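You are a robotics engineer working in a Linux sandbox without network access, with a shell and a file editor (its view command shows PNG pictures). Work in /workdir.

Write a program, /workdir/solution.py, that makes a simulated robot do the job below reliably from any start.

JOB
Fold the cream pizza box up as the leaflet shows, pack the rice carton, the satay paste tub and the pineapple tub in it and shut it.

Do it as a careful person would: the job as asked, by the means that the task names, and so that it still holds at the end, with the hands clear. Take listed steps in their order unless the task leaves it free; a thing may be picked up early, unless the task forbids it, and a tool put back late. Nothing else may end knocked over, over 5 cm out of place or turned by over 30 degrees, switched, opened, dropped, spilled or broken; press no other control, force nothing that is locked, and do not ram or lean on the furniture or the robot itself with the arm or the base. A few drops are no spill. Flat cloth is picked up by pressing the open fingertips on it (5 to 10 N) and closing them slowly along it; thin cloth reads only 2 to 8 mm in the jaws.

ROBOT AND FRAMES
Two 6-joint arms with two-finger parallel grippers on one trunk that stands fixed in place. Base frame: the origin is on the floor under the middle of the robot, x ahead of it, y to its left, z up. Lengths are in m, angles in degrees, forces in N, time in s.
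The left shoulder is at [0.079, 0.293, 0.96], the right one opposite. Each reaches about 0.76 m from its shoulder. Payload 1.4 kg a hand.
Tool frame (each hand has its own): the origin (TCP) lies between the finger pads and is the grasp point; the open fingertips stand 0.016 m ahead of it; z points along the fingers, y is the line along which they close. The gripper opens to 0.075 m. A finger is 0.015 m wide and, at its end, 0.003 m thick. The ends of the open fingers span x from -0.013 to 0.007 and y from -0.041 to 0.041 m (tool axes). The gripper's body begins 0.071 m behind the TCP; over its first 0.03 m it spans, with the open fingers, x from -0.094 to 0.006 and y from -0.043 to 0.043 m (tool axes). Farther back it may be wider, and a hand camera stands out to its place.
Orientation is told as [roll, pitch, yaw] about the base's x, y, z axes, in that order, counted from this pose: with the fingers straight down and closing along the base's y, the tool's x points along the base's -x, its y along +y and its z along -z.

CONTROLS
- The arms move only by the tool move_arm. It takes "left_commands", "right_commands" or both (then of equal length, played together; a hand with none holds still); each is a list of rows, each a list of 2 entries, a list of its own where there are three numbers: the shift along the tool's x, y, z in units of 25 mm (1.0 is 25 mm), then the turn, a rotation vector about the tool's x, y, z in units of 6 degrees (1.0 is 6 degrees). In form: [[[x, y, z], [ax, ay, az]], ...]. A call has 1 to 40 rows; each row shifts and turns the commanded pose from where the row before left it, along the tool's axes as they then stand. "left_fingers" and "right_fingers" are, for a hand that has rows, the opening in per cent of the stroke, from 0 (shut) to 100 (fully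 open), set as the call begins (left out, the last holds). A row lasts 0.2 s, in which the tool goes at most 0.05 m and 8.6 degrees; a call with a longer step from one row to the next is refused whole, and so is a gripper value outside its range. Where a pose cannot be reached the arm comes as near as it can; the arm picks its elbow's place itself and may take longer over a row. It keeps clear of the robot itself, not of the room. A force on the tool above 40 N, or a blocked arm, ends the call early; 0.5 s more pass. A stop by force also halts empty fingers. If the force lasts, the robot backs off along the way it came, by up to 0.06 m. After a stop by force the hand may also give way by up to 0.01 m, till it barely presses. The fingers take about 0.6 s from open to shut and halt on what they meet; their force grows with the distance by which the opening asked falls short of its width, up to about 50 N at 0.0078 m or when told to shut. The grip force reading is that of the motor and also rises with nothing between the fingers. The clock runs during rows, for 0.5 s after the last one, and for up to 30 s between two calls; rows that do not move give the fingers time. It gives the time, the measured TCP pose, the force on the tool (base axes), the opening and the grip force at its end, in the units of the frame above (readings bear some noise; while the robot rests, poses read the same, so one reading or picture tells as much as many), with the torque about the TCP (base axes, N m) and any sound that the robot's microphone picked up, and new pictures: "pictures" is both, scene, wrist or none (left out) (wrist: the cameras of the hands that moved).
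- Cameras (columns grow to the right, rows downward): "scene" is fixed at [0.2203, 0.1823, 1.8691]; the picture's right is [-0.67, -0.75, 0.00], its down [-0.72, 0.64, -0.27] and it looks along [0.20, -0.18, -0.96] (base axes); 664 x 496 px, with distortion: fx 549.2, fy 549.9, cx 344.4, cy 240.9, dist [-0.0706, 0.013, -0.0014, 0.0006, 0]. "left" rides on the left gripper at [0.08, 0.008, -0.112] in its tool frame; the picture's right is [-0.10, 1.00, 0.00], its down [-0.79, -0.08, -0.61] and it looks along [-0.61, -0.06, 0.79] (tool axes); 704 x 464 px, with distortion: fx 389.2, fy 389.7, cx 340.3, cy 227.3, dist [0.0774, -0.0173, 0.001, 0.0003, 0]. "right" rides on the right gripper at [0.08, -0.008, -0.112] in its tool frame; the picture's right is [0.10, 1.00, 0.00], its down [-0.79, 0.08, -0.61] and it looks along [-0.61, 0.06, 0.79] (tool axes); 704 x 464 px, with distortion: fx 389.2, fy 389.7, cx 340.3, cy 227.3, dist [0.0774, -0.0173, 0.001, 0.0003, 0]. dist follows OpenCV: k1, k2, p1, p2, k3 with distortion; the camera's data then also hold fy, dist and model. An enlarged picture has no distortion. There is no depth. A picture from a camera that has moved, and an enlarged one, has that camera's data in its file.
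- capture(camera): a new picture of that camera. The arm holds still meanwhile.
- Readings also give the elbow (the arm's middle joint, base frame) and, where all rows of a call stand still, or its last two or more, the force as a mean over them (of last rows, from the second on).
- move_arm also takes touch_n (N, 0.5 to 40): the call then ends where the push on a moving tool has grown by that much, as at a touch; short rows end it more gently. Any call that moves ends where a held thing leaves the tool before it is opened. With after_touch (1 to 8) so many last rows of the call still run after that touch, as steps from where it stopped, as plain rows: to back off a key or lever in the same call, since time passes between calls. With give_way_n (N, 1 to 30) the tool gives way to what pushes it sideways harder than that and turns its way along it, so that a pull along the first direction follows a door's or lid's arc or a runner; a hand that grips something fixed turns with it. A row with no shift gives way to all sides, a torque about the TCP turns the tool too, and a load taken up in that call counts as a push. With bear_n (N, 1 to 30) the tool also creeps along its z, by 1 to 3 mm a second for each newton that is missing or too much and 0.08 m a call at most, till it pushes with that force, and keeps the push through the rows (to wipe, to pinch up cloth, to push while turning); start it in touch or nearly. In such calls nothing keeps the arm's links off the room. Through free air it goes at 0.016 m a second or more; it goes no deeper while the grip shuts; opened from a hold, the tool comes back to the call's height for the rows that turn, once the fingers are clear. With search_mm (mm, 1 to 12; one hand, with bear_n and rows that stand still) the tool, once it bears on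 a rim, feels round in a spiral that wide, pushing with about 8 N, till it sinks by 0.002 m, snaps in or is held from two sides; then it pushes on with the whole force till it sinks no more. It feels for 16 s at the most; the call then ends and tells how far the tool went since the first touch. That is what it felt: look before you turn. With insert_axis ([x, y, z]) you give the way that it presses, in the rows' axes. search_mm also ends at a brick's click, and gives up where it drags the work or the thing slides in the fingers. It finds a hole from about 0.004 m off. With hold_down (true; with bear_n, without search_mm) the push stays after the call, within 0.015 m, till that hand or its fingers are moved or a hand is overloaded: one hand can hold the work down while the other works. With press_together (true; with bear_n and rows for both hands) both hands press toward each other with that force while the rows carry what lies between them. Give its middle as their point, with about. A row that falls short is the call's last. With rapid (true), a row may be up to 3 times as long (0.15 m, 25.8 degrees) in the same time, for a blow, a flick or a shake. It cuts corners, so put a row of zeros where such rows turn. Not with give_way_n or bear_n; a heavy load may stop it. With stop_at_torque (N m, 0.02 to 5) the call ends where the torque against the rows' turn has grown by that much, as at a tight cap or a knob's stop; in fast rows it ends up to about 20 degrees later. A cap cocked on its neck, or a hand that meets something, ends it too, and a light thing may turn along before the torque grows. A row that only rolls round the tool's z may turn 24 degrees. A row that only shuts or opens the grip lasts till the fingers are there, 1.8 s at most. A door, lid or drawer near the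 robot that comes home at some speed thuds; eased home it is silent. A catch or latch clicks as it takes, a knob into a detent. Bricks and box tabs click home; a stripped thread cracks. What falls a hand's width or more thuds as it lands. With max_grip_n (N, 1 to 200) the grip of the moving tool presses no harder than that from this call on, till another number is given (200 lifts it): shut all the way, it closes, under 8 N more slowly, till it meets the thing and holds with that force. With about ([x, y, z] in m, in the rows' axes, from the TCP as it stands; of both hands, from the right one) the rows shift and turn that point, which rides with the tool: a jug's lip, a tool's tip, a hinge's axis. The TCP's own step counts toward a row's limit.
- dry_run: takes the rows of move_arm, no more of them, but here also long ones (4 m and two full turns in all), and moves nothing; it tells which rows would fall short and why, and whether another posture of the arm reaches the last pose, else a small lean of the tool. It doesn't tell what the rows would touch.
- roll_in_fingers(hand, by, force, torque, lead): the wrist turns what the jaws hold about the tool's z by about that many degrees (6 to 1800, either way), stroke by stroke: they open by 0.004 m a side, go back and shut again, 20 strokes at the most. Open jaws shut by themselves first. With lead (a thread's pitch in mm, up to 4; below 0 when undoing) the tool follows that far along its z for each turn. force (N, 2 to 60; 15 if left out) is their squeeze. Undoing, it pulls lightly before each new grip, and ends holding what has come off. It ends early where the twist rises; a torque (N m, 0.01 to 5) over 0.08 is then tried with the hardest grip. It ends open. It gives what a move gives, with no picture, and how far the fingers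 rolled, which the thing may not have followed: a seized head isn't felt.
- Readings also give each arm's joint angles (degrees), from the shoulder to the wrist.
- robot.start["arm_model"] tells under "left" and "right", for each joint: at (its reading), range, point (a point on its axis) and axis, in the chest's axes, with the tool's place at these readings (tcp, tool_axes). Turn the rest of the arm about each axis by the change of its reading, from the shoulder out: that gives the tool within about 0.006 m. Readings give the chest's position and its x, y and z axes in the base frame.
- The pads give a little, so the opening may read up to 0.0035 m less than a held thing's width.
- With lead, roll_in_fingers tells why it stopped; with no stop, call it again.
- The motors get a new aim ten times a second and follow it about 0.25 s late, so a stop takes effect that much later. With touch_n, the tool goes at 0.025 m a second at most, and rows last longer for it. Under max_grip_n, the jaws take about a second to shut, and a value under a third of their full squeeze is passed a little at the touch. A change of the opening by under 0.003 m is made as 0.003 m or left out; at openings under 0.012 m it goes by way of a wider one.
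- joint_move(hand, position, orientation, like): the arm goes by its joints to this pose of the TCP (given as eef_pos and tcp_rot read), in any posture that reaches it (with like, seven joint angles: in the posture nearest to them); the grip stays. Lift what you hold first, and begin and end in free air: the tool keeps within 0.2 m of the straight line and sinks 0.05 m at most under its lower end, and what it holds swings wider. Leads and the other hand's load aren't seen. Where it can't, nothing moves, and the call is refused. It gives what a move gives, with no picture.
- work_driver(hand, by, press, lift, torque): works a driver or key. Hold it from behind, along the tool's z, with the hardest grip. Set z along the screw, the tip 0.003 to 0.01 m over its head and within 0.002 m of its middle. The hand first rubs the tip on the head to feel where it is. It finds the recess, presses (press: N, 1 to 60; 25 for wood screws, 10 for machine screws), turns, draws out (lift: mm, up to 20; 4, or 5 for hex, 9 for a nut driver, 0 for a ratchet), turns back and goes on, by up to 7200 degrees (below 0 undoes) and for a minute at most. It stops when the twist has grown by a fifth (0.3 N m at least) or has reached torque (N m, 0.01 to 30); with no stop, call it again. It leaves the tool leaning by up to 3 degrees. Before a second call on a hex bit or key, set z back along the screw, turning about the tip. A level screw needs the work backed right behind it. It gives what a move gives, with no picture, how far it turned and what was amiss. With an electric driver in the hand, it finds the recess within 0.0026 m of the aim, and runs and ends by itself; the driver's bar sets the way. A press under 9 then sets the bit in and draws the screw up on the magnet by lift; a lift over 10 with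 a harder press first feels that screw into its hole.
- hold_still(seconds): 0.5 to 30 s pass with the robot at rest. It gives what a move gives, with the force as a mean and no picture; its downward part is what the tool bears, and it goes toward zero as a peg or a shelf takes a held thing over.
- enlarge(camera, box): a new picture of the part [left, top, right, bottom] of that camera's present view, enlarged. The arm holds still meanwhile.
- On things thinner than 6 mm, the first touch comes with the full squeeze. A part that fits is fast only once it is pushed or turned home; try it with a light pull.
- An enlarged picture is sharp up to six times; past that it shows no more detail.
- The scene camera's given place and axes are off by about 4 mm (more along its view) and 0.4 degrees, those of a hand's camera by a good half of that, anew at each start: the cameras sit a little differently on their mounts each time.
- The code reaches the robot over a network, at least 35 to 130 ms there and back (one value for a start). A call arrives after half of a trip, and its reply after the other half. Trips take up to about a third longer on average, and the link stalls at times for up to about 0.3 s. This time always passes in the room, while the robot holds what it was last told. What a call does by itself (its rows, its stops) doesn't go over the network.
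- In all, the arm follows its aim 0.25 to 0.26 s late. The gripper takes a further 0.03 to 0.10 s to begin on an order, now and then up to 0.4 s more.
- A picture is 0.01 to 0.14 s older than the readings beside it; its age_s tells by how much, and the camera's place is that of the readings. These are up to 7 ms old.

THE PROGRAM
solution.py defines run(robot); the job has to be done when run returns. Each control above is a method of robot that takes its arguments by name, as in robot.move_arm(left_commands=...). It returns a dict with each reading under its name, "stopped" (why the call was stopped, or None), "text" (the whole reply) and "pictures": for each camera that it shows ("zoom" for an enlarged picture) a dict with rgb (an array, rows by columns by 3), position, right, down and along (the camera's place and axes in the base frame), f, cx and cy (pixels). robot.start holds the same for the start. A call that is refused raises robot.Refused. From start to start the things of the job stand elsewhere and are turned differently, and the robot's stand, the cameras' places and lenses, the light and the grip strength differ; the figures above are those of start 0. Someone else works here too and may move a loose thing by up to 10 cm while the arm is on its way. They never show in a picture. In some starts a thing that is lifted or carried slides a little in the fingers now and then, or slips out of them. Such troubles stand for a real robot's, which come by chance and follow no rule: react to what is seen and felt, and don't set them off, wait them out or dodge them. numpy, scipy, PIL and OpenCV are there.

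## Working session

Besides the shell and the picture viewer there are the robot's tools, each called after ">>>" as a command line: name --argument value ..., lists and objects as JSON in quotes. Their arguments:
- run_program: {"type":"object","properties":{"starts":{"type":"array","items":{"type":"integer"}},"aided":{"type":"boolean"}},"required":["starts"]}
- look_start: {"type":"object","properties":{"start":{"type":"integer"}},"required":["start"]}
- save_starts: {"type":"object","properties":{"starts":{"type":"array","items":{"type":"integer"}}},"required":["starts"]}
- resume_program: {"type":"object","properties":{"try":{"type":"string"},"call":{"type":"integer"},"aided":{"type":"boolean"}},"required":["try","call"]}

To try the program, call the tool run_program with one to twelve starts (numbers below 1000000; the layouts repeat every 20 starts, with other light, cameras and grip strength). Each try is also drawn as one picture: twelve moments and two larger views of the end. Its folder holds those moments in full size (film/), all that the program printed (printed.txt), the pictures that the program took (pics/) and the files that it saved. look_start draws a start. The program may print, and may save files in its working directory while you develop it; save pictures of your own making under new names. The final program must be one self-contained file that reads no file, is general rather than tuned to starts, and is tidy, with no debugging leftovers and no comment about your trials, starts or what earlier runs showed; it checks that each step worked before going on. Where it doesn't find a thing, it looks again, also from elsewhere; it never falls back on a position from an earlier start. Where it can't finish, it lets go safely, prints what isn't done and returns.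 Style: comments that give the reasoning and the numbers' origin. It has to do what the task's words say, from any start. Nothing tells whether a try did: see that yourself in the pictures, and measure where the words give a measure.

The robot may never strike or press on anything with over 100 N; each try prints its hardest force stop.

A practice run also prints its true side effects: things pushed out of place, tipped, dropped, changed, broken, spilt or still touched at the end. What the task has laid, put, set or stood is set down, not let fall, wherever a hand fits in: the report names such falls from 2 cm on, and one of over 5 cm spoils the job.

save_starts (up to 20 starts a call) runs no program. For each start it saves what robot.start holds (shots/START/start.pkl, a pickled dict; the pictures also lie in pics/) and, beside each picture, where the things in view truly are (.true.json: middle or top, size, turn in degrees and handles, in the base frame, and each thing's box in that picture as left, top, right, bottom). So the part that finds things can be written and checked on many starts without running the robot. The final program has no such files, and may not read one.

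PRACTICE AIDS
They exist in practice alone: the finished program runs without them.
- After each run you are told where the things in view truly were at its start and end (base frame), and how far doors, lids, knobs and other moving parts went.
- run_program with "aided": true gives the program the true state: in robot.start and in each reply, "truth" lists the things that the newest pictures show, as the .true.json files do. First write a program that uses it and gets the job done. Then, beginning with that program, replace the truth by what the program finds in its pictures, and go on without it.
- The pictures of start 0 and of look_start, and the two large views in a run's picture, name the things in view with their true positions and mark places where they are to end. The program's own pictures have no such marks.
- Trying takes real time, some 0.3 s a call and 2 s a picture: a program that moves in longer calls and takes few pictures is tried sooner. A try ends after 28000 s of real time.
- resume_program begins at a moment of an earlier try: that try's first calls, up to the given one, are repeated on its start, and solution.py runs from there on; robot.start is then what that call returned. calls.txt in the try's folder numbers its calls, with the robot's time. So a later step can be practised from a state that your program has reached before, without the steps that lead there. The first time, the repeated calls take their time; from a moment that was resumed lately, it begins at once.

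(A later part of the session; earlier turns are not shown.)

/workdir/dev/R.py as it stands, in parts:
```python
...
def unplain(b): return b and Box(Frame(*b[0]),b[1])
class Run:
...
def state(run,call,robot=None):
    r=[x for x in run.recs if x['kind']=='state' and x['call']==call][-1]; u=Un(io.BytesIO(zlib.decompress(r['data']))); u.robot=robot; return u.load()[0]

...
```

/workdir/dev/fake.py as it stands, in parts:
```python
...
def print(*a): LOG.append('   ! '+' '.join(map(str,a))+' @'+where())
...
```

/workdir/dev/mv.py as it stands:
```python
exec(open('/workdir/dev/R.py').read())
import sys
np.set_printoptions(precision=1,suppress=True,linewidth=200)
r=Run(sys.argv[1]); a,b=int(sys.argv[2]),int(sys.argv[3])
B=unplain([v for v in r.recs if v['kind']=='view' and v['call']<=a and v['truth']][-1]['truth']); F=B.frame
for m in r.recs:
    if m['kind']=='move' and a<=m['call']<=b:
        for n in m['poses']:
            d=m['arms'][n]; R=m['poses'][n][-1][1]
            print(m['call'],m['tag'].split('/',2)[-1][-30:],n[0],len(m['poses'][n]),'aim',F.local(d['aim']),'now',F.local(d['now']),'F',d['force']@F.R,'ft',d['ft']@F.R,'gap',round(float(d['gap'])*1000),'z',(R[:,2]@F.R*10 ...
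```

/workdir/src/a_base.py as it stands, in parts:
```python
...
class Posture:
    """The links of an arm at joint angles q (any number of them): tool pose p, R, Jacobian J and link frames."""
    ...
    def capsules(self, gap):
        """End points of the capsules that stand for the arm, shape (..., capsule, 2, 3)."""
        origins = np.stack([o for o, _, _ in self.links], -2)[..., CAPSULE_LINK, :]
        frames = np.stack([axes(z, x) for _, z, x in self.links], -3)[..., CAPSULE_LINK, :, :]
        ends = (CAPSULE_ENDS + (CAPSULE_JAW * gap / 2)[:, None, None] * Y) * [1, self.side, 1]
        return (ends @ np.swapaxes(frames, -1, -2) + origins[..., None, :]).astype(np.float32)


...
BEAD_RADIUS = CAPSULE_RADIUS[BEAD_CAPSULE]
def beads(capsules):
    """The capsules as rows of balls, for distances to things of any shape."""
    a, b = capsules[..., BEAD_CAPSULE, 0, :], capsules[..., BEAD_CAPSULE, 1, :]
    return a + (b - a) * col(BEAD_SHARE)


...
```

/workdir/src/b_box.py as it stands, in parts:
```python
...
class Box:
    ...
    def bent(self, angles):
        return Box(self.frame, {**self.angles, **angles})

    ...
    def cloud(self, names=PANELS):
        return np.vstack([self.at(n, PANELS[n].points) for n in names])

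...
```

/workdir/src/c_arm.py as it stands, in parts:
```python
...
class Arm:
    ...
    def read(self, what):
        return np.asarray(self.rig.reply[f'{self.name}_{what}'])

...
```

View /workdir/runs/102_start6/film.png

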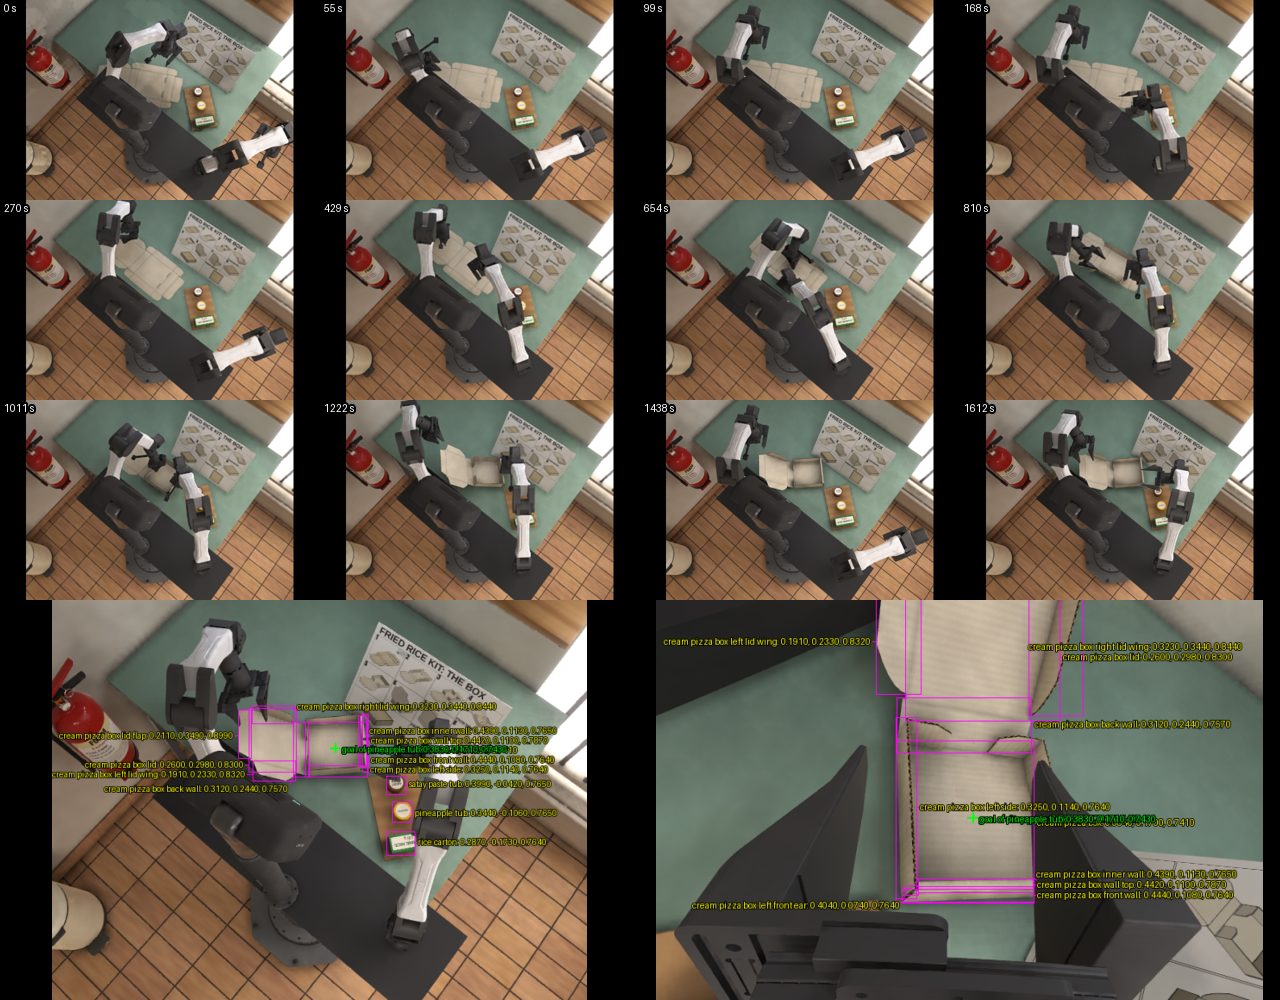

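```bash
cd /workdir; cat src/g_route.py; grep -n "class Frame" -A32 src/a_base.py src/b_box.py | cut -d- -f3- | head -60; cat > /tmp/w6b.py <<'E'
exec(open('/workdir/dev/R.py').read())
r=Run('102_start6'); b=state(r,941)
for c in (812,925,963,1003,1019):
    tr=[t for t in r.tracks if t['call']==c][0]; T=unplain(tr['truth'])
    for m in [m for m in r.recs if m['kind']=='move' and c-14<=m['call']<=c]:
        a=m['arms']['left']; P=Posture(b.left.foot,a['q']); B=beads(P.capsules(a['gap']))
        out=[]
        for bx in (T,T.bent({'back':43})):
            d=cKDTree(bx.cloud()).query(B)[0]-BEAD_RADIUS; out+=[round(d.min()*1000),B[d.argmin()].round(2)]
        print(c,m['call'],m['tag'][-30:],list(m['poses']),P.p.round(2),*out,round(T['back']))
E
python3 /tmp/w6b.py | head -40
```

```text
# ------------------------------------------------------------------------------------------ ways through the air

ROOMY = 0.03                # m kept from everything on a fast move: the arm trails and sags by a centimetre or two
PACE = A([6, 6, 7, 7.5, 7.5, 7.5])      # about how far each joint turns in a row, degrees
NO_LOAD = np.zeros((0, 3))


class Space:
    """What one arm has to keep clear of, with its fingers at this opening and these points (tool frame) in them."""

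    def __init__(self, arm, room, card, opening, load=NO_LOAD):
        self.arm, self.room, self.opening, self.load = arm, room, opening, load
        self.other = arm.other.bodies()
        self.card = cKDTree(card)

    def measure(self, q):
        """At each posture, the clearance from the room, the other arm and the robot's body (which move_arm guards
        itself, so that half of the margin will do), and the beads that stand for the arm."""
        posture = Posture(self.arm.foot, q)
        capsules = posture.capsules(self.opening)
        points = np.concatenate([beads(capsules), posture.p[:, None] + self.load @ np.swapaxes(posture.R, 1, 2)], 1)
        gap = np.min([self.room.gap(points), points[..., 2] - TABLE - CARD / 1000,
                      self.card.query(points, distance_upper_bound=0.1)[0]], 0)
        gap = (gap - np.r_[BEAD_RADIUS, np.zeros(len(self.load))]).min(1)
        told = Posture(self.arm.told, self.arm.as_read(q)).capsules(self.opening)
        other = arms_gap(np.stack([capsules, told], 1), self.other).min(1)
        sound = abs(ik(self.arm.foot, posture.p, posture.R)[0] - q).max(1) < 1      # not folded back over the shoulder
        return np.c_[gap, other, np.where(sound, 2 * body_gap(told), -1)], points

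    def standoff(self, aim, opening):
        """For a hand close to the card: a pose above or behind it where its fingers may change from this opening to
        the way's and where the way may begin or end. None if it is clear as it is."""
        z = aim.R[:, 2]
        distances = np.arange(0, 0.09, 0.01)
        p = aim.p + A([UP, -z, unit(UP - z)])[:, None] * col(distances)
        card = self.card.data[norm(self.card.data - aim.p) < 0.25]
        gaps = A([hand_gap(p, aim.R, gap, card) for gap in np.linspace(opening, self.opening, 3)])
        q, margin = ik(self.arm.foot, p, aim.R + 0 * col(p))
        others = self.measure(q.reshape(-1, 6))[0][:, 1:].min(1).reshape(margin.shape)
        free = np.all([v >= min(v[0, 0], most) - 0.002 for v, most in ((gaps[0], 0.008), (others, 0.015))], 0) & (margin > 1)
        worth = np.minimum(gaps.min(0), ROOMY) - 0.1 * distances - ~np.logical_and.accumulate(free, 1)
        best = np.unravel_index(worth.argmax(), worth.shape)
        return Aim(p[best], aim.R) if best[1] else None

    def route(self, start, goal, rng):
        """Corners of the quickest clear way in joint space, or None. Near its ends it may be as tight as they are."""
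        ends = A([start, goal])
        end_gaps, end_points = self.measure(ends)

        def clear(q):
            gaps, points = self.measure(q)
            away = norm(points[:, None] - end_points).max(-1)
            return (gaps > np.minimum((end_gaps - 0.003 + 0.15 * col(away)).min(1), ROOMY)).all(1)

        at = Posture(self.arm.foot, ends)
        near = [at.p + UP * up - at.R[..., 2] * back for up, back in ((0.05, 0), (0.11, 0), (0, 0.06), (0.05, 0.06))]
        near, margin = ik(self.arm.foot, np.vstack(near), np.tile(at.R, (4, 1, 1)))
        spread = rng.normal(size=(150, 6)) * [25, 20, 25, 25, 20, 30] * rng.random((150, 1)) * 1.5
        loose = np.clip(start + (goal - start) * rng.random((150, 1)) + [0, -8, -4, 8, 0, 0] + spread,
                        Q_MIN + 5, Q_MAX - 5)
        loose = loose[Posture(self.arm.foot, loose).R[:, 2, 2] < (-0.7 if len(self.load) else -0.2)]
        nodes = np.vstack([near[margin > 0], loose])
        nodes = np.vstack([ends, nodes[clear(nodes)][:45]])
        cost, checked = (abs(nodes[:, None] - nodes) / PACE).max(-1) + 1.5, set()
        for _ in range(250):
            total, before = dijkstra(cost, indices=1, return_predecessors=True)
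            if np.isinf(total[0]):
                break
            path = [0]
            while path[-1] != 1:
                path.append(before[path[-1]])
            for i, j in zip(path, path[1:]):
                if (i, j) not in checked and not clear(np.linspace(nodes[i], nodes[j], int(cost[i, j] * 2.5))).all():
                    cost[i, j] = cost[j, i] = np.inf
                    break
                checked.add((i, j))
            else:
                return nodes[path]
        return None


def paced(foot, corners):
    """Aims along these corners, each a little less than a row's limit (50 mm, 8.6 degrees) from the last."""
    aims = []
    for a, b in zip(corners, corners[1:]):
        fine = Posture(foot, np.linspace(a, b, 60))
        swing = np.degrees(Rotation.from_matrix(np.swapaxes(fine.R[:-1], 1, 2) @ fine.R[1:]).magnitude())
        rows = np.r_[0, np.maximum(norm(np.diff(fine.p, axis=0)) / 0.044, swing / 7.8).cumsum()]
        share = np.interp(np.linspace(0, rows[-1], int(rows[-1]) + 2)[1:], rows, np.linspace(0, 1, 60))
        taken = Posture(foot, a + (b - a) * col(share))
        aims += map(Aim, taken.p, taken.R)
    return aims


WORKPLACE = Frame(0.39, 0.08, 0)       # about where the work is done


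def rest_aim(foot, eye):
    """High and out to the arm's own side, as far as it takes to leave the scene camera a free view of the work."""
    swings = np.arange(30, 111, 10) * foot.side
    p, R = foot.shoulder + 0.22 * heading(swings) + 0.03 * UP, turn(UP, swings) @ turn(Y, -15) @ DOWN
    a, b = np.moveaxis(Posture(foot, ik(foot, p, R)[0]).capsules(STROKE)[:, None], -2, 0)
    hidden = (segment_gap(a, b, Box(WORKPLACE).cloud()[::40, None], eye) < CAPSULE_RADIUS + 0.02).any(-1)
    best = hidden.mean(1).round(1).argmin()
    return Aim(p[best], R[best])
src/a_base.py:131:class Frame:
    """Where the box lies: origin under the middle of its base, x across, y toward the lid.

    With a tilt it stands on the foot of its front wall, the back raised; x and y still name the untilted place.
    Arrays stand for many places at once.
    """

    def __init__(self, x, y, yaw, tilt=0.0):
        self.place = A(np.broadcast_arrays(x, y, yaw, tilt), float)
        level = turn(UP, yaw)
        self.R = level @ turn(X, tilt)
        self.origin = col(x) * X + col(y) * Y + TABLE * UP + (level - self.R) @ A([0, -0.088, 0])
        self.ex, self.ey, self.ez = np.moveaxis(self.R, -1, 0)

    def at(self, *mm):
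        """Base frame point(s) for box coordinates: at(x, y, z) or at(array)."""
        return self.origin + apply(self.R, A(mm if len(mm) > 1 else mm[0], float)) / 1000

    def local(self, p):
        return (p - self.origin) @ self.R * 1000

    def moved(self, dx=0.0, dy=0.0, dyaw=0.0):
        return Frame(*(self.place + [dx, dy, dyaw, 0]))


# -------------------------------------------------------------------------------------------------- kinematics
# Closed-form model of the arms, with the lengths that robot.start["arm_model"] gives. It is needed to weigh
# thousands of hand postures at once, and to turn a wanted force into a command.

SIDE = {'left': 1, 'right': -1}
UPPER_ARM, FOREARM, WRIST, HAND, HAND_OFFSET, ELBOW_KINK = 0.264, 0.2522, 0.074, 0.1665, 0.0437, 13.76
Q_MIN, Q_MAX = A([-148, -88, 2, -88, 2, -118]), A([173, 118, 175, 88, 178, 118])    # 2 degrees inside the ranges
STIFFNESS = A([80, 80, 80, 10, 10, 10.])    # N m/rad by which each joint pulls toward its command
812 799 /views_of/glance/visit/go/play ['left'] [0.17 0.3  0.97] 6 [0.21 0.33 0.97] 9 [0.19 0.25 1.01] 32
812 802 n/held_plan/carry/rest/go/play ['left'] [0.25 0.41 0.99] 0 [0.27 0.37 0.97] 8 [0.26 0.34 1.03] 32
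812 803 wing/plan/held_plan/carry/play ['right'] [0.25 0.41 0.99] 0 [0.27 0.37 0.97] 8 [0.26 0.34 1.03] 32
812 804 an/held_plan/carry/settle/play ['right'] [0.25 0.41 0.99] 1 [0.27 0.37 0.97] 8 [0.26 0.34 1.03] 32
812 805 an/held_plan/carry/settle/play ['right'] [0.25 0.41 0.99] 0 [0.27 0.37 0.97] 8 [0.26 0.34 1.03] 32
812 806 wing/plan/held_plan/carry/play ['right'] [0.25 0.41 0.99] 0 [0.27 0.37 0.97] 8 [0.26 0.34 1.03] 32
812 807 /views_of/glance/visit/go/play ['left'] [0.25 0.41 1.06] 47 [0.27 0.37 1.04] 30 [0.27 0.37 1.04] 32
812 808 /views_of/glance/visit/go/play ['left'] [0.29 0.34 1.06] 49 [0.08 0.3  0.96] 13 [0.26 0.32 1.03] 32
812 810 /views_of/glance/visit/go/play ['left'] [0.19 0.17 0.97] 52 [0.07 0.29 0.99] 20 [0.21 0.21 0.96] 32
925 911 _plan/take_tray/grip/push/play ['right'] [0.25 0.34 0.96] 2 [0.21 0.3  0.98] 1 [0.31 0.35 0.99] 34
925 912 /plan/held_plan/take_tray/play ['right'] [0.25 0.34 0.96] 3 [0.21 0.3  0.98] 1 [0.3  0.35 0.99] 34
925 913 n/held_plan/carry/rest/go/play ['left'] [0.25 0.41 0.99] 4 [0.27 0.37 0.99] 9 [0.26 0.34 1.03] 34
925 914 wing/plan/held_plan/carry/play ['right'] [0.25 0.41 0.99] 4 [0.27 0.37 0.99] 9 [0.26 0.34 1.03] 34
925 915 an/held_plan/carry/settle/play ['right'] [0.25 0.41 0.99] 4 [0.27 0.37 0.99] 9 [0.26 0.34 1.03] 34
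925 916 an/held_plan/carry/settle/play ['right'] [0.25 0.41 0.99] 3 [0.27 0.37 0.99] 8 [0.26 0.34 1.03] 34
925 917 wing/plan/held_plan/carry/play ['right'] [0.25 0.41 0.99] 3 [0.27 0.37 0.99] 8 [0.26 0.34 1.03] 34
925 918 /views_of/glance/visit/go/play ['left'] [0.25 0.41 1.07] 51 [0.27 0.37 1.05] 39 [0.27 0.37 1.05] 34
925 919 /views_of/glance/visit/go/play ['left'] [0.36 0.21 1.04] 47 [0.09 0.31 1.  ] 38 [0.29 0.32 1.04] 34
925 920 /views_of/glance/visit/go/play ['left'] [0.36 0.22 1.03] 47 [0.09 0.31 1.  ] 31 [0.29 0.32 1.03] 34
925 922 /views_of/glance/visit/go/play ['left'] [0.36 0.22 1.04] 47 [0.09 0.31 1.  ] 37 [0.29 0.32 1.04] 34
925 923 /views_of/glance/visit/go/play ['left'] [0.23 0.17 1.01] 57 [0.08 0.29 0.96] 33 [0.21 0.24 1.04] 34
963 949 /plan/held_plan/take_tray/play ['right'] [0.22 0.35 0.95] 1 [0.17 0.3  0.99] 3 [0.22 0.28 1.  ] 32
963 950 _plan/take_tray/grip/push/play ['right'] [0.22 0.35 0.95] 1 [0.17 0.3  0.99] 3 [0.22 0.28 1.  ] 32
963 951 /plan/held_plan/take_tray/play ['right'] [0.22 0.35 0.95] 1 [0.17 0.3  0.99] 3 [0.22 0.28 1.  ] 32
963 952 n/held_plan/carry/rest/go/play ['left'] [0.22 0.35 0.97] 5 [0.25 0.38 0.98] 0 [0.28 0.35 1.01] 32
963 953 n/held_plan/carry/rest/go/play ['left'] [0.25 0.41 0.99] 3 [0.27 0.37 0.97] 5 [0.26 0.35 1.01] 32
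963 954 wing/plan/held_plan/carry/play ['right'] [0.25 0.41 0.99] 3 [0.27 0.37 0.97] 5 [0.26 0.35 1.01] 32
963 955 an/held_plan/carry/settle/play ['right'] [0.25 0.41 0.99] 3 [0.27 0.37 0.97] 5 [0.26 0.35 1.01] 32
963 956 an/held_plan/carry/settle/play ['right'] [0.25 0.41 0.99] 3 [0.27 0.37 0.97] 5 [0.26 0.35 1.01] 32
963 957 wing/plan/held_plan/carry/play ['right'] [0.25 0.41 0.99] 3 [0.27 0.37 0.97] 5 [0.26 0.35 1.01] 32
963 958 /views_of/glance/visit/go/play ['left'] [0.25 0.41 1.06] 51 [0.27 0.37 1.04] 28 [0.27 0.37 1.04] 32
963 959 /views_of/glance/visit/go/play ['left'] [0.33 0.23 0.98] 35 [0.09 0.3  1.  ] 47 [0.34 0.27 0.96] 32
963 961 /views_of/glance/visit/go/play ['left'] [0.28 0.14 0.97] 47 [0.08 0.29 1.  ] 67 [0.21 0.16 1.  ] 32
1003 989 /plan/held_plan/take_tray/play ['right'] [0.26 0.38 0.95] 5 [0.22 0.33 0.96] 5 [0.3  0.36 1.  ] 32
1003 990 n/held_plan/carry/rest/go/play ['left'] [0.25 0.38 0.98] 5 [0.22 0.35 0.97] 11 [0.21 0.29 1.03] 32
1003 991 n/held_plan/carry/rest/go/play ['left'] [0.25 0.41 0.99] 2 [0.27 0.37 0.97] 6 [0.27 0.35 1.01] 32
1003 992 wing/plan/held_plan/carry/play ['right'] [0.25 0.41 0.99] 2 [0.27 0.37 0.97] 6 [0.27 0.35 1.01] 32
1003 993 an/held_plan/carry/settle/play ['right'] [0.25 0.41 0.99] 2 [0.27 0.37 0.97] 6 [0.27 0.35 1.01] 32
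1003 994 an/held_plan/carry/settle/play ['right'] [0.25 0.41 0.99] 2 [0.27 0.37 0.97] 6 [0.27 0.35 1.01] 32
1003 995 wing/plan/held_plan/carry/play ['right'] [0.25 0.41 0.99] 2 [0.27 0.37 0.97] 6 [0.27 0.35 1.01] 32
```

```bash
cd /workdir; python3 dev/mv.py 102_start6 712 731 | cut -c1-140; python3 dev/mv.py 102_start7 640 656 | cut -c1-140; grep -E '~' runs/102_start6/log.txt runs/102_start7/log.txt | grep -i heard | cut -c1-160; cat src/c_arm.py
```

```text
712 lead/push/play r 1 aim [-10.1 -74.3  39. ] now [-10.3 -71.6  35.8] F [ 0.  1. -5.] ft [-1.1 -1.5  2.3] gap 51 z [ 2.1  0.7 -9.7] x [-9.8
713 lead/push/play r 1 aim [-10.1 -74.3  39. ] now [-10.4 -71.7  36.3] F [ 0.  1. -5.] ft [ 1.6 -0.4  1.1] gap 51 z [ 2.1  0.6 -9.8] x [-9.8
714 grip/push/play r 1 aim [-10.1 -70.9  35.9] now [ -9.9 -69.9  34.3] F [ 0.  0. -5.] ft [-0.2 -0.7  3.7] gap 41 z [ 2.1  0.4 -9.8] x [-9.8
715 lead/push/play r 1 aim [-10.1 -70.9  32.9] now [ -9.  -70.7  32.2] F [ 0.  0. -5.] ft [-2.6 -3.4  5.2] gap 41 z [ 2.1  0.4 -9.8] x [-9.8
716 grip/push/play r 1 aim [-10.1 -71.9  32. ] now [ -9.5 -70.2  31.5] F [ 0.  0. -6.] ft [1.2 1.4 5.6] gap 36 z [ 2.   0.3 -9.8] x [-9.8  0
717 lead/push/play r 1 aim [-10.1 -71.9  28.4] now [ -9.7 -70.6  29.7] F [ 0.  0. -6.] ft [-0.5  1.   5.2] gap 36 z [ 2.   0.3 -9.8] x [-9.8
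718 grip/push/play r 1 aim [-10.1 -73.4  24. ] now [ -9.9 -73.8  26.4] F [ 0.  0. -6.] ft [-0.6 -0.8  6. ] gap 29 z [ 2.   0.3 -9.8] x [-9.8
719 lead/push/play r 1 aim [-10.1 -73.4  20.4] now [-10.  -73.5  24.2] F [ 0.  0. -6.] ft [-0.9  0.1  5.9] gap 29 z [ 2.   0.3 -9.8] x [-9.8
720 lead/push/play r 1 aim [-10.1 -73.4  20.4] now [ -9.7 -73.7  20.2] F [ 0.  0. -6.] ft [0.5 0.1 5.6] gap 29 z [ 2.   0.4 -9.8] x [-9.8  0
721 lead/push/play r 1 aim [-10.1 -75.5  12.6] now [ -9.  -74.   16.2] F [ 0.  0. -4.] ft [-0.9  1.3  3.8] gap 29 z [ 2.1  0.5 -9.8] x [-9.8
722 lead/push/play r 1 aim [-10.1 -75.5  12.6] now [ -9.  -74.2  15. ] F [ 0.  0. -4.] ft [0.2 2.5 4.4] gap 29 z [ 2.1  0.5 -9.8] x [-9.8  0
723 seat_inner_wall/grip/push/play r 5 aim [-10.1 -77.5  12. ] now [ -8.6 -76.2  14.6] F [0. 0. 0.] ft [-0.1  0.   1.6] gap 24 z [ 2.3  0.8 
724 seat_inner_wall/grip/push/play r 7 aim [-10.1 -82.5  18. ] now [ -9.4 -83.5  18.3] F [0. 0. 2.] ft [2.6 3.3 0.4] gap 9 z [ 2.4  1.  -9.6
725 seat_inner_wall/grip/push/play r 11 aim [-10.1 -82.5  18. ] now [-10.4 -84.7  14.7] F [  0.   0. -14.] ft [ 0.8  1.9 13.1] gap 9 z [ 1.6
726 seat_inner_wall/grip/push/play r 5 aim [-10.1 -82.5  18. ] now [-10.4 -84.7  14.3] F [  0.   0. -14.] ft [ 0.4  1.6 11.3] gap 10 z [ 1.6
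727 seat_inner_wall/grip/push/play r 5 aim [-10.1 -82.5  18. ] now [-10.4 -84.7  14.2] F [  0.   0. -14.] ft [ 1.1  0.5 11.7] gap 10 z [ 1.6
728 seat_inner_wall/grip/push/play r 5 aim [-10.1 -82.5  18. ] now [-10.4 -84.9  13.7] F [  0.   0. -14.] ft [ 0.4  1.  11.3] gap 10 z [ 1.6
729 seat_inner_wall/grip/push/play r 5 aim [-10.1 -82.5  18. ] now [-10.4 -85.   13.5] F [  0.   0. -14.] ft [ 1.1  0.5 11.1] gap 10 z [ 1.6
730 seat_inner_wall/grip/push/play r 9 aim [-10.1 -82.5  18. ] now [-14.  -89.2   6. ] F [0. 0. 0.] ft [ 0.9  2.2 -0.4] gap 26 z [ 2.3  0.8 
731 play l 1 aim [-0.5 52.8  6.3] now [-0.5 52.8  6.2] F [0. 0. 0.] ft [ 0.2  0.7 -0.2] gap 0 z [ 0.1 -2.8 -9.6] x [-8.7  4.7 -1.5]
640 lead/push/play r 1 aim [ -9.  -70.2  33. ] now [ -9.1 -68.1  33.4] F [ 0.  0. -5.] ft [ 0.3 -0.1  3.6] gap 41 z [  0.4   0.9 -10. ] x [-
641 grip/push/play r 1 aim [ -9.  -71.2  32. ] now [ -9.2 -69.2  32. ] F [ 0.  0. -6.] ft [1.  0.5 5. ] gap 36 z [  0.4   0.8 -10. ] x [-10.
642 lead/push/play r 1 aim [ -9.  -71.2  28.4] now [ -9.  -69.5  30.5] F [ 0.  0. -6.] ft [1.5 1.3 6.3] gap 35 z [  0.4   0.8 -10. ] x [-10.
643 grip/push/play r 1 aim [ -9.  -72.7  24. ] now [-10.8 -74.3  20.2] F [ 0.  0. -6.] ft [-1.9  0.   3. ] gap 30 z [  0.4   0.8 -10. ] x [-
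644 lead/push/play r 1 aim [ -9.  -72.7  20.4] now [ -9.6 -72.3  17.2] F [ 0.  0. -6.] ft [0.4 0.8 3.8] gap 30 z [  0.4   0.8 -10. ] x [-10.
645 lead/push/play r 1 aim [ -9.  -72.7  20.4] now [ -9.2 -72.6  16.8] F [ 0.  0. -6.] ft [-0.1  1.3  3.5] gap 30 z [  0.3   0.8 -10. ] x [-
646 grip/push/play r 1 aim [ -9.  -74.7  15. ] now [ -9.7 -74.4  15.5] F [ 0.  0. -4.] ft [ 0.6 -0.2  4. ] gap 26 z [ 0.4  1.  -9.9] x [-10.
647 lead/push/play r 1 aim [ -9.  -74.7  12.6] now [ -9.8 -74.2  15.2] F [ 0.  0. -4.] ft [ 1.  -0.8  3.9] gap 26 z [ 0.4  1.  -9.9] x [-10.
648 seat_inner_wall/grip/push/play r 5 aim [ -9.1 -76.7  12. ] now [ -9.7 -75.1  15.7] F [0. 0. 0.] ft [-0.1 -0.7  1.4] gap 24 z [ 0.4  1.3 
649 seat_inner_wall/grip/push/play r 7 aim [ -9.1 -81.7  18. ] now [-10.1 -81.5  19.2] F [0. 0. 2.] ft [2.6 1.9 0.7] gap 9 z [ 0.4  1.4 -9.9
650 seat_inner_wall/grip/push/play r 10 aim [ -9.1 -81.7  18. ] now [-10.8 -82.6  14.9] F [  0.   0. -14.] ft [ 2.5  2.4 12.4] gap 9 z [  0.
651 seat_inner_wall/grip/push/play r 5 aim [ -9.1 -81.7  18. ] now [-10.8 -82.6  14.8] F [  0.   0. -14.] ft [ 1.6  2.4 12.1] gap 9 z [  0.4
652 seat_inner_wall/grip/push/play r 5 aim [ -9.1 -81.7  18. ] now [-10.8 -82.6  14.4] F [  0.   0. -14.] ft [ 0.6  1.8 11.4] gap 9 z [  0.4
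653 seat_inner_wall/grip/push/play r 5 aim [ -9.1 -81.7  18. ] now [-10.7 -83.1  12.7] F [  0.   0. -14.] ft [-0.5  0.4  8.9] gap 10 z [  0.
654 seat_inner_wall/grip/push/play r 5 aim [ -9.1 -81.7  18. ] now [-10.6 -83.2  12.4] F [  0.   0. -14.] ft [0.  1.3 8.6] gap 10 z [  0.4  
655 seat_inner_wall/grip/push/play r 9 aim [ -9.1 -81.7  18. ] now [-10.3 -83.8   6.9] F [0. 0. 0.] ft [0.4 0.2 0.4] gap 26 z [ 0.4  1.3 -9.
656 play l 1 aim [-34.8  29.9   4.9] now [-34.7  29.9   4.7] F [0. 0. 0.] ft [-0.9 -0.1 -0.1] gap 0 z [ 0.4 -2.9 -9.6] x [-10.    0.6  -0.6]
runs/102_start6/log.txt:[728 1083]    ~ fold_tray/lock_front/seat_inner_wall/grip/push/play None ['heard: click, click']
runs/102_start7/log.txt:[653 960]    ~ fold_tray/lock_front/seat_inner_wall/grip/push/play None ['heard: click, click']

# ---------------------------------------------------------------------------------------------------- the arms

STROKE = 0.075              # the gripper's full opening, m
YIELD = 0.0006              # m/N by which a loaded fingertip trails even its reading, as the hand's camera shows
NO_FORCE = np.zeros(3)

# An arm's errors: of each joint's zero (degrees) and its sag (degrees per N m), see bend(); of the camera's mount (mm,
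# degrees); of its foot, see Foot. Their means and spreads are those of many calibrations.
ERROR_MEAN = np.r_[[0] * 6, 0, 0.15, 0.05, 0.48, 0.7, 0, [0] * 6, 0, 0, 0, 0, -0.9]
ERROR_SPREAD = np.r_[0.5, 0.35, 0.4, 2.8, 1.6, 2.8, 0.01, 0.05, 0.1, 0.15, 0.2, 0.01, 1.6, 1.6, 2.5, 0.2, 0.15, 0.15,
                     13, 3.5, 2, 0.3, 0.35]


def slack(push):
    """How far (m) a command may lie from an arm that pushes so hard (N) before the arm counts as blocked."""
    return 0.055 + 0.004 * push


class Aim:
    """A true pose of the tool, and the force with which its point tip is to push there."""

    def __init__(self, p, R, force=NO_FORCE, tip=TIP):
        self.p, self.R, self.force, self.tip = p, R, force, tip

    @classmethod
    def at(cls, point, R, force=NO_FORCE, tip=TIP):
        """The pose that puts tip at this point."""
        return cls(point - apply(R, tip), R, force, tip)

    @property
    def point(self):
        return self.p + apply(self.R, self.tip)

    def off(self, shift=0.0, force=NO_FORCE):
        """The same posture, shifted, with another force (none if left out)."""
        return Aim(self.p + shift, self.R, force, self.tip)

    def back(self, distance):
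        """Drawn back along the fingers."""
        return self.off(-self.R[..., 2] * distance)


def bend(q, foot, errors):
    """True minus read joint angles: a zero error for each joint, and a sag in step with the hand's weight on it."""
    return errors[:6] + errors[6:12] * Posture(foot, q).torques(-10 * UP, A([-0.044, 0, -0.1]))


def line(start, end, step, swing=8.3):
    """Poses from start (left out) to end, at most step and swing apart."""
    (p, R), (q, Q) = start, end
    w = turned(R, Q)
    n = int(max(norm(q - p) / step, norm(w) / swing)) + 1
    return [(p + (q - p) * k / n, R @ turn(w * k / n)) for k in range(1, n + 1)]


class Arm:
    """One arm, led in true coordinates. It has no force sensor, but its joints are springs of known stiffness, so a
    push is made by commanding a pose beyond the contact."""

    def __init__(self, rig, name):
        self.rig, self.name, self.side = rig, name, SIDE[name]
        self.told = Foot(self.side)
        self.errors, self.foot = ERROR_MEAN, Foot(self.side, ERROR_MEAN[18:])
        self.trim = np.zeros(6)         # what the joints' friction asks for at present
        self.command, self.in_step = self.read_pose(), False
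        self.aim, self.busy = Aim(*self.command), False     # busy: it holds something and has to stay
        self.used, self.shunned = [], []    # postures in which it has begun this try of a step, and failed tries

    @property
    def other(self):
        return self.rig.right if self is self.rig.left else self.rig.left

    def read(self, what):
        return np.asarray(self.rig.reply[f'{self.name}_{what}'])

    def read_pose(self):
        return self.read('eef_pos'), Rotation.from_euler('xyz', self.read('tcp_rot'), degrees=True).as_matrix() @ DOWN

    def joints(self):
        """The true joint angles."""
        q = ik(self.told, *self.read_pose())[0]
        return q + bend(q, self.told, self.errors)

    def now(self):
        posture = Posture(self.foot, self.joints())
        return Aim(posture.p, posture.R, tip=self.aim.tip)

    def bodies(self):
        """Capsules of the arm as it truly stands, and as it is commanded, which is what move_arm keeps clear of."""
        postures = Posture(self.foot, self.joints()), Posture(self.told, ik(self.told, *self.command)[0])
        return A([posture.capsules(self.read('finger_gap')) for posture in postures])

    def as_read(self, q):
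        return q - bend(q, self.told, self.errors)

    def order(self, aim):
        """The pose to command for an aim."""
        q = ik(self.foot, aim.p, aim.R)[0]
        q = self.as_read(q) + self.trim + Posture(self.foot, q).pull(aim.force, aim.tip)
        posture = Posture(self.told, np.clip(q, Q_MIN - 1.5, Q_MAX + 1.5))
        return posture.p, posture.R

    def move(self, *aims, opening=None, step=0.03, rest=0, **options):
        self.rig.move({self: aims}, {} if opening is None else {self: opening}, step, rest, **options)

    def push(self, aim, **options):
        """A move against card. Card that yields between the fingers is told as a lost hold, and card that resists a
        soft posture as a blockage. Neither is a mishap here, but both take the push off the other hand."""
        through = False
        for attempt in range(6):
            try:
                if attempt and self.other.busy:
                    self.other.move(self.other.aim, step=0.02)
                if not through:
                    self.move(aim, **options)
                return
            except LostHold:
                pass
            except Blocked:     # told only when the rows are through
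                self.trim, through = self.trim / 2, True

    def grip(self, opening, aim=None, rest=3, **options):
        """Sets the fingers and returns the opening reached."""
        self.push(aim or self.aim, opening=opening, step=0.01, rest=rest, **options)
        return float(self.read('finger_gap'))

    def settle(self, rounds=2, within=0.0008):
        """In free air: takes out what friction has left between the aim and the arm."""
        for _ in range(rounds):
            now = self.now()
            if norm(now.point - self.aim.point) < within and norm(turned(now.R, self.aim.R)) < 0.7:
                break
            self.trim = np.clip(self.trim + 0.8 * (ik(self.foot, self.aim.p, self.aim.R)[0] - self.joints()), -2, 2)
            self.move(self.aim)

    def catch_up(self, most):
        """Advances the next command by what the tip lacks to its aim, but only to a push of most (N). Returns what
        it lacks."""
        aim = self.aim
        q = ik(self.foot, aim.p, aim.R)[0]
        posture = Posture(self.foot, q)
        pull, J = posture.pull(aim.force, aim.tip), posture.torques(np.eye(3), aim.tip)
        beyond = pull + self.trim + 0.7 * (q - self.joints())
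        push = norm(np.linalg.solve(J / STIFFNESS @ J.T, J @ np.radians(beyond)))
        self.trim = beyond / max(1, push / max(most, norm(aim.force) + 3)) - pull
        return norm(self.now().point - aim.point)

    def lead(self, aims, within=0.003, tries=3, most=14.0, stuck=1.0):
        """Through aims against a resistance that is only roughly known, till the tip stays more than stuck behind."""
        resting = self.trim
        for aim in aims:
            aim = aim.off(aim.force * YIELD, aim.force)
            for _ in range(tries):
                while norm(self.order(aim)[0] - self.read('eef_pos')) > slack(most) - 0.01 and norm(self.trim) > 0.5:
                    self.trim = 0.9 * self.trim
                self.push(aim, step=0.02)
                if self.catch_up(most) < within:
                    break
            if (aim.point - self.now().point) @ aim.force > stuck * norm(aim.force):
                break
        self.trim = resting

    def get_in_step(self):
        """Rows are relative, so the commanded pose has to be known exactly; joint_move sets it outright."""
        self.command = p, R = self.read_pose()
        q = np.insert(ik(self.told, p, R)[0], 2, 0)
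        rot = Rotation.from_matrix(R @ DOWN).as_euler('xyz', degrees=True)
        with suppress(self.rig.robot.Refused):      # too near the robot's body: it is tried again on the next way
            self.rig.reply = self.rig.robot.joint_move(hand=self.name, position=p.tolist(), orientation=rot.tolist(),
                                                       like=q.tolist())
            self.in_step = True


class Rig:
    """The robot: both arms, the last reply and what the microphone has heard."""

    def __init__(self, robot):
        self.robot, self.reply, self.clicks = robot, robot.start, 0
        self.left, self.right = self.arms = Arm(self, 'left'), Arm(self, 'right')

    def move(self, ways, openings, step=0.03, rest=0, **options):
        """Leads one arm or both through their aims, and lets rest more rows pass there."""
        poses = {}
        for arm, aims in ways.items():
            poses[arm] = [arm.command]
            for aim in aims:
                poses[arm] += line(poses[arm][-1], arm.order(aim), step)
            arm.aim = aims[-1]
        for arm, opening in openings.items():
            options[arm.name + '_fingers'] = float(np.clip(opening / STROKE * 100, 0, 100))
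        count = max(len(p) for p in poses.values()) - 1 + rest
        for first in range(0, count, 40):
            self._play({arm: (p + p[-1:] * count)[first + 1:min(first + 40, count) + 1] for arm, p in poses.items()},
                       options)

    def _play(self, poses, options):
        rows = {arm.name + '_commands': [[((q - p) @ R / 0.025).tolist(), (turned(R, Q) / 6).tolist()]
                                         for (p, R), (q, Q) in zip([arm.command] + way, way)]
                for arm, way in poses.items()}
        try:
            self.reply = self.robot.move_arm(**rows, **options)
        except self.robot.Refused as refusal:
            raise Setback(str(refusal)) from refusal
        text, stopped = self.reply['text'], self.reply['stopped']
        self.clicks += sum(row.count('click') for row in text.splitlines() if row.startswith('heard'))
        short = re.search(r'\(row (\d+):.*short by ([\d.]+) m and ([\d.]+) degrees', text)
        for arm, way in poses.items():      # a row that falls short is the call's last
            arm.command = way[int(short[1]) - 1 if short else -1]
            arm.in_step &= not short
        if stopped:     # a stop takes the push off both arms
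            for arm in self.arms:
                arm.command, arm.in_step = arm.read_pose(), False
            raise (LostHold if 'left the tool' in stopped else Blocked if 'blocked' in stopped else Setback)(stopped)
        if short and (int(short[1]) < len(way) or float(short[2]) > 0.008 or float(short[3]) > 4):
            raise OutOfReach('an arm fell short of its way')

    def wait(self, seconds):
        self.reply = self.robot.hold_still(seconds=seconds)
```

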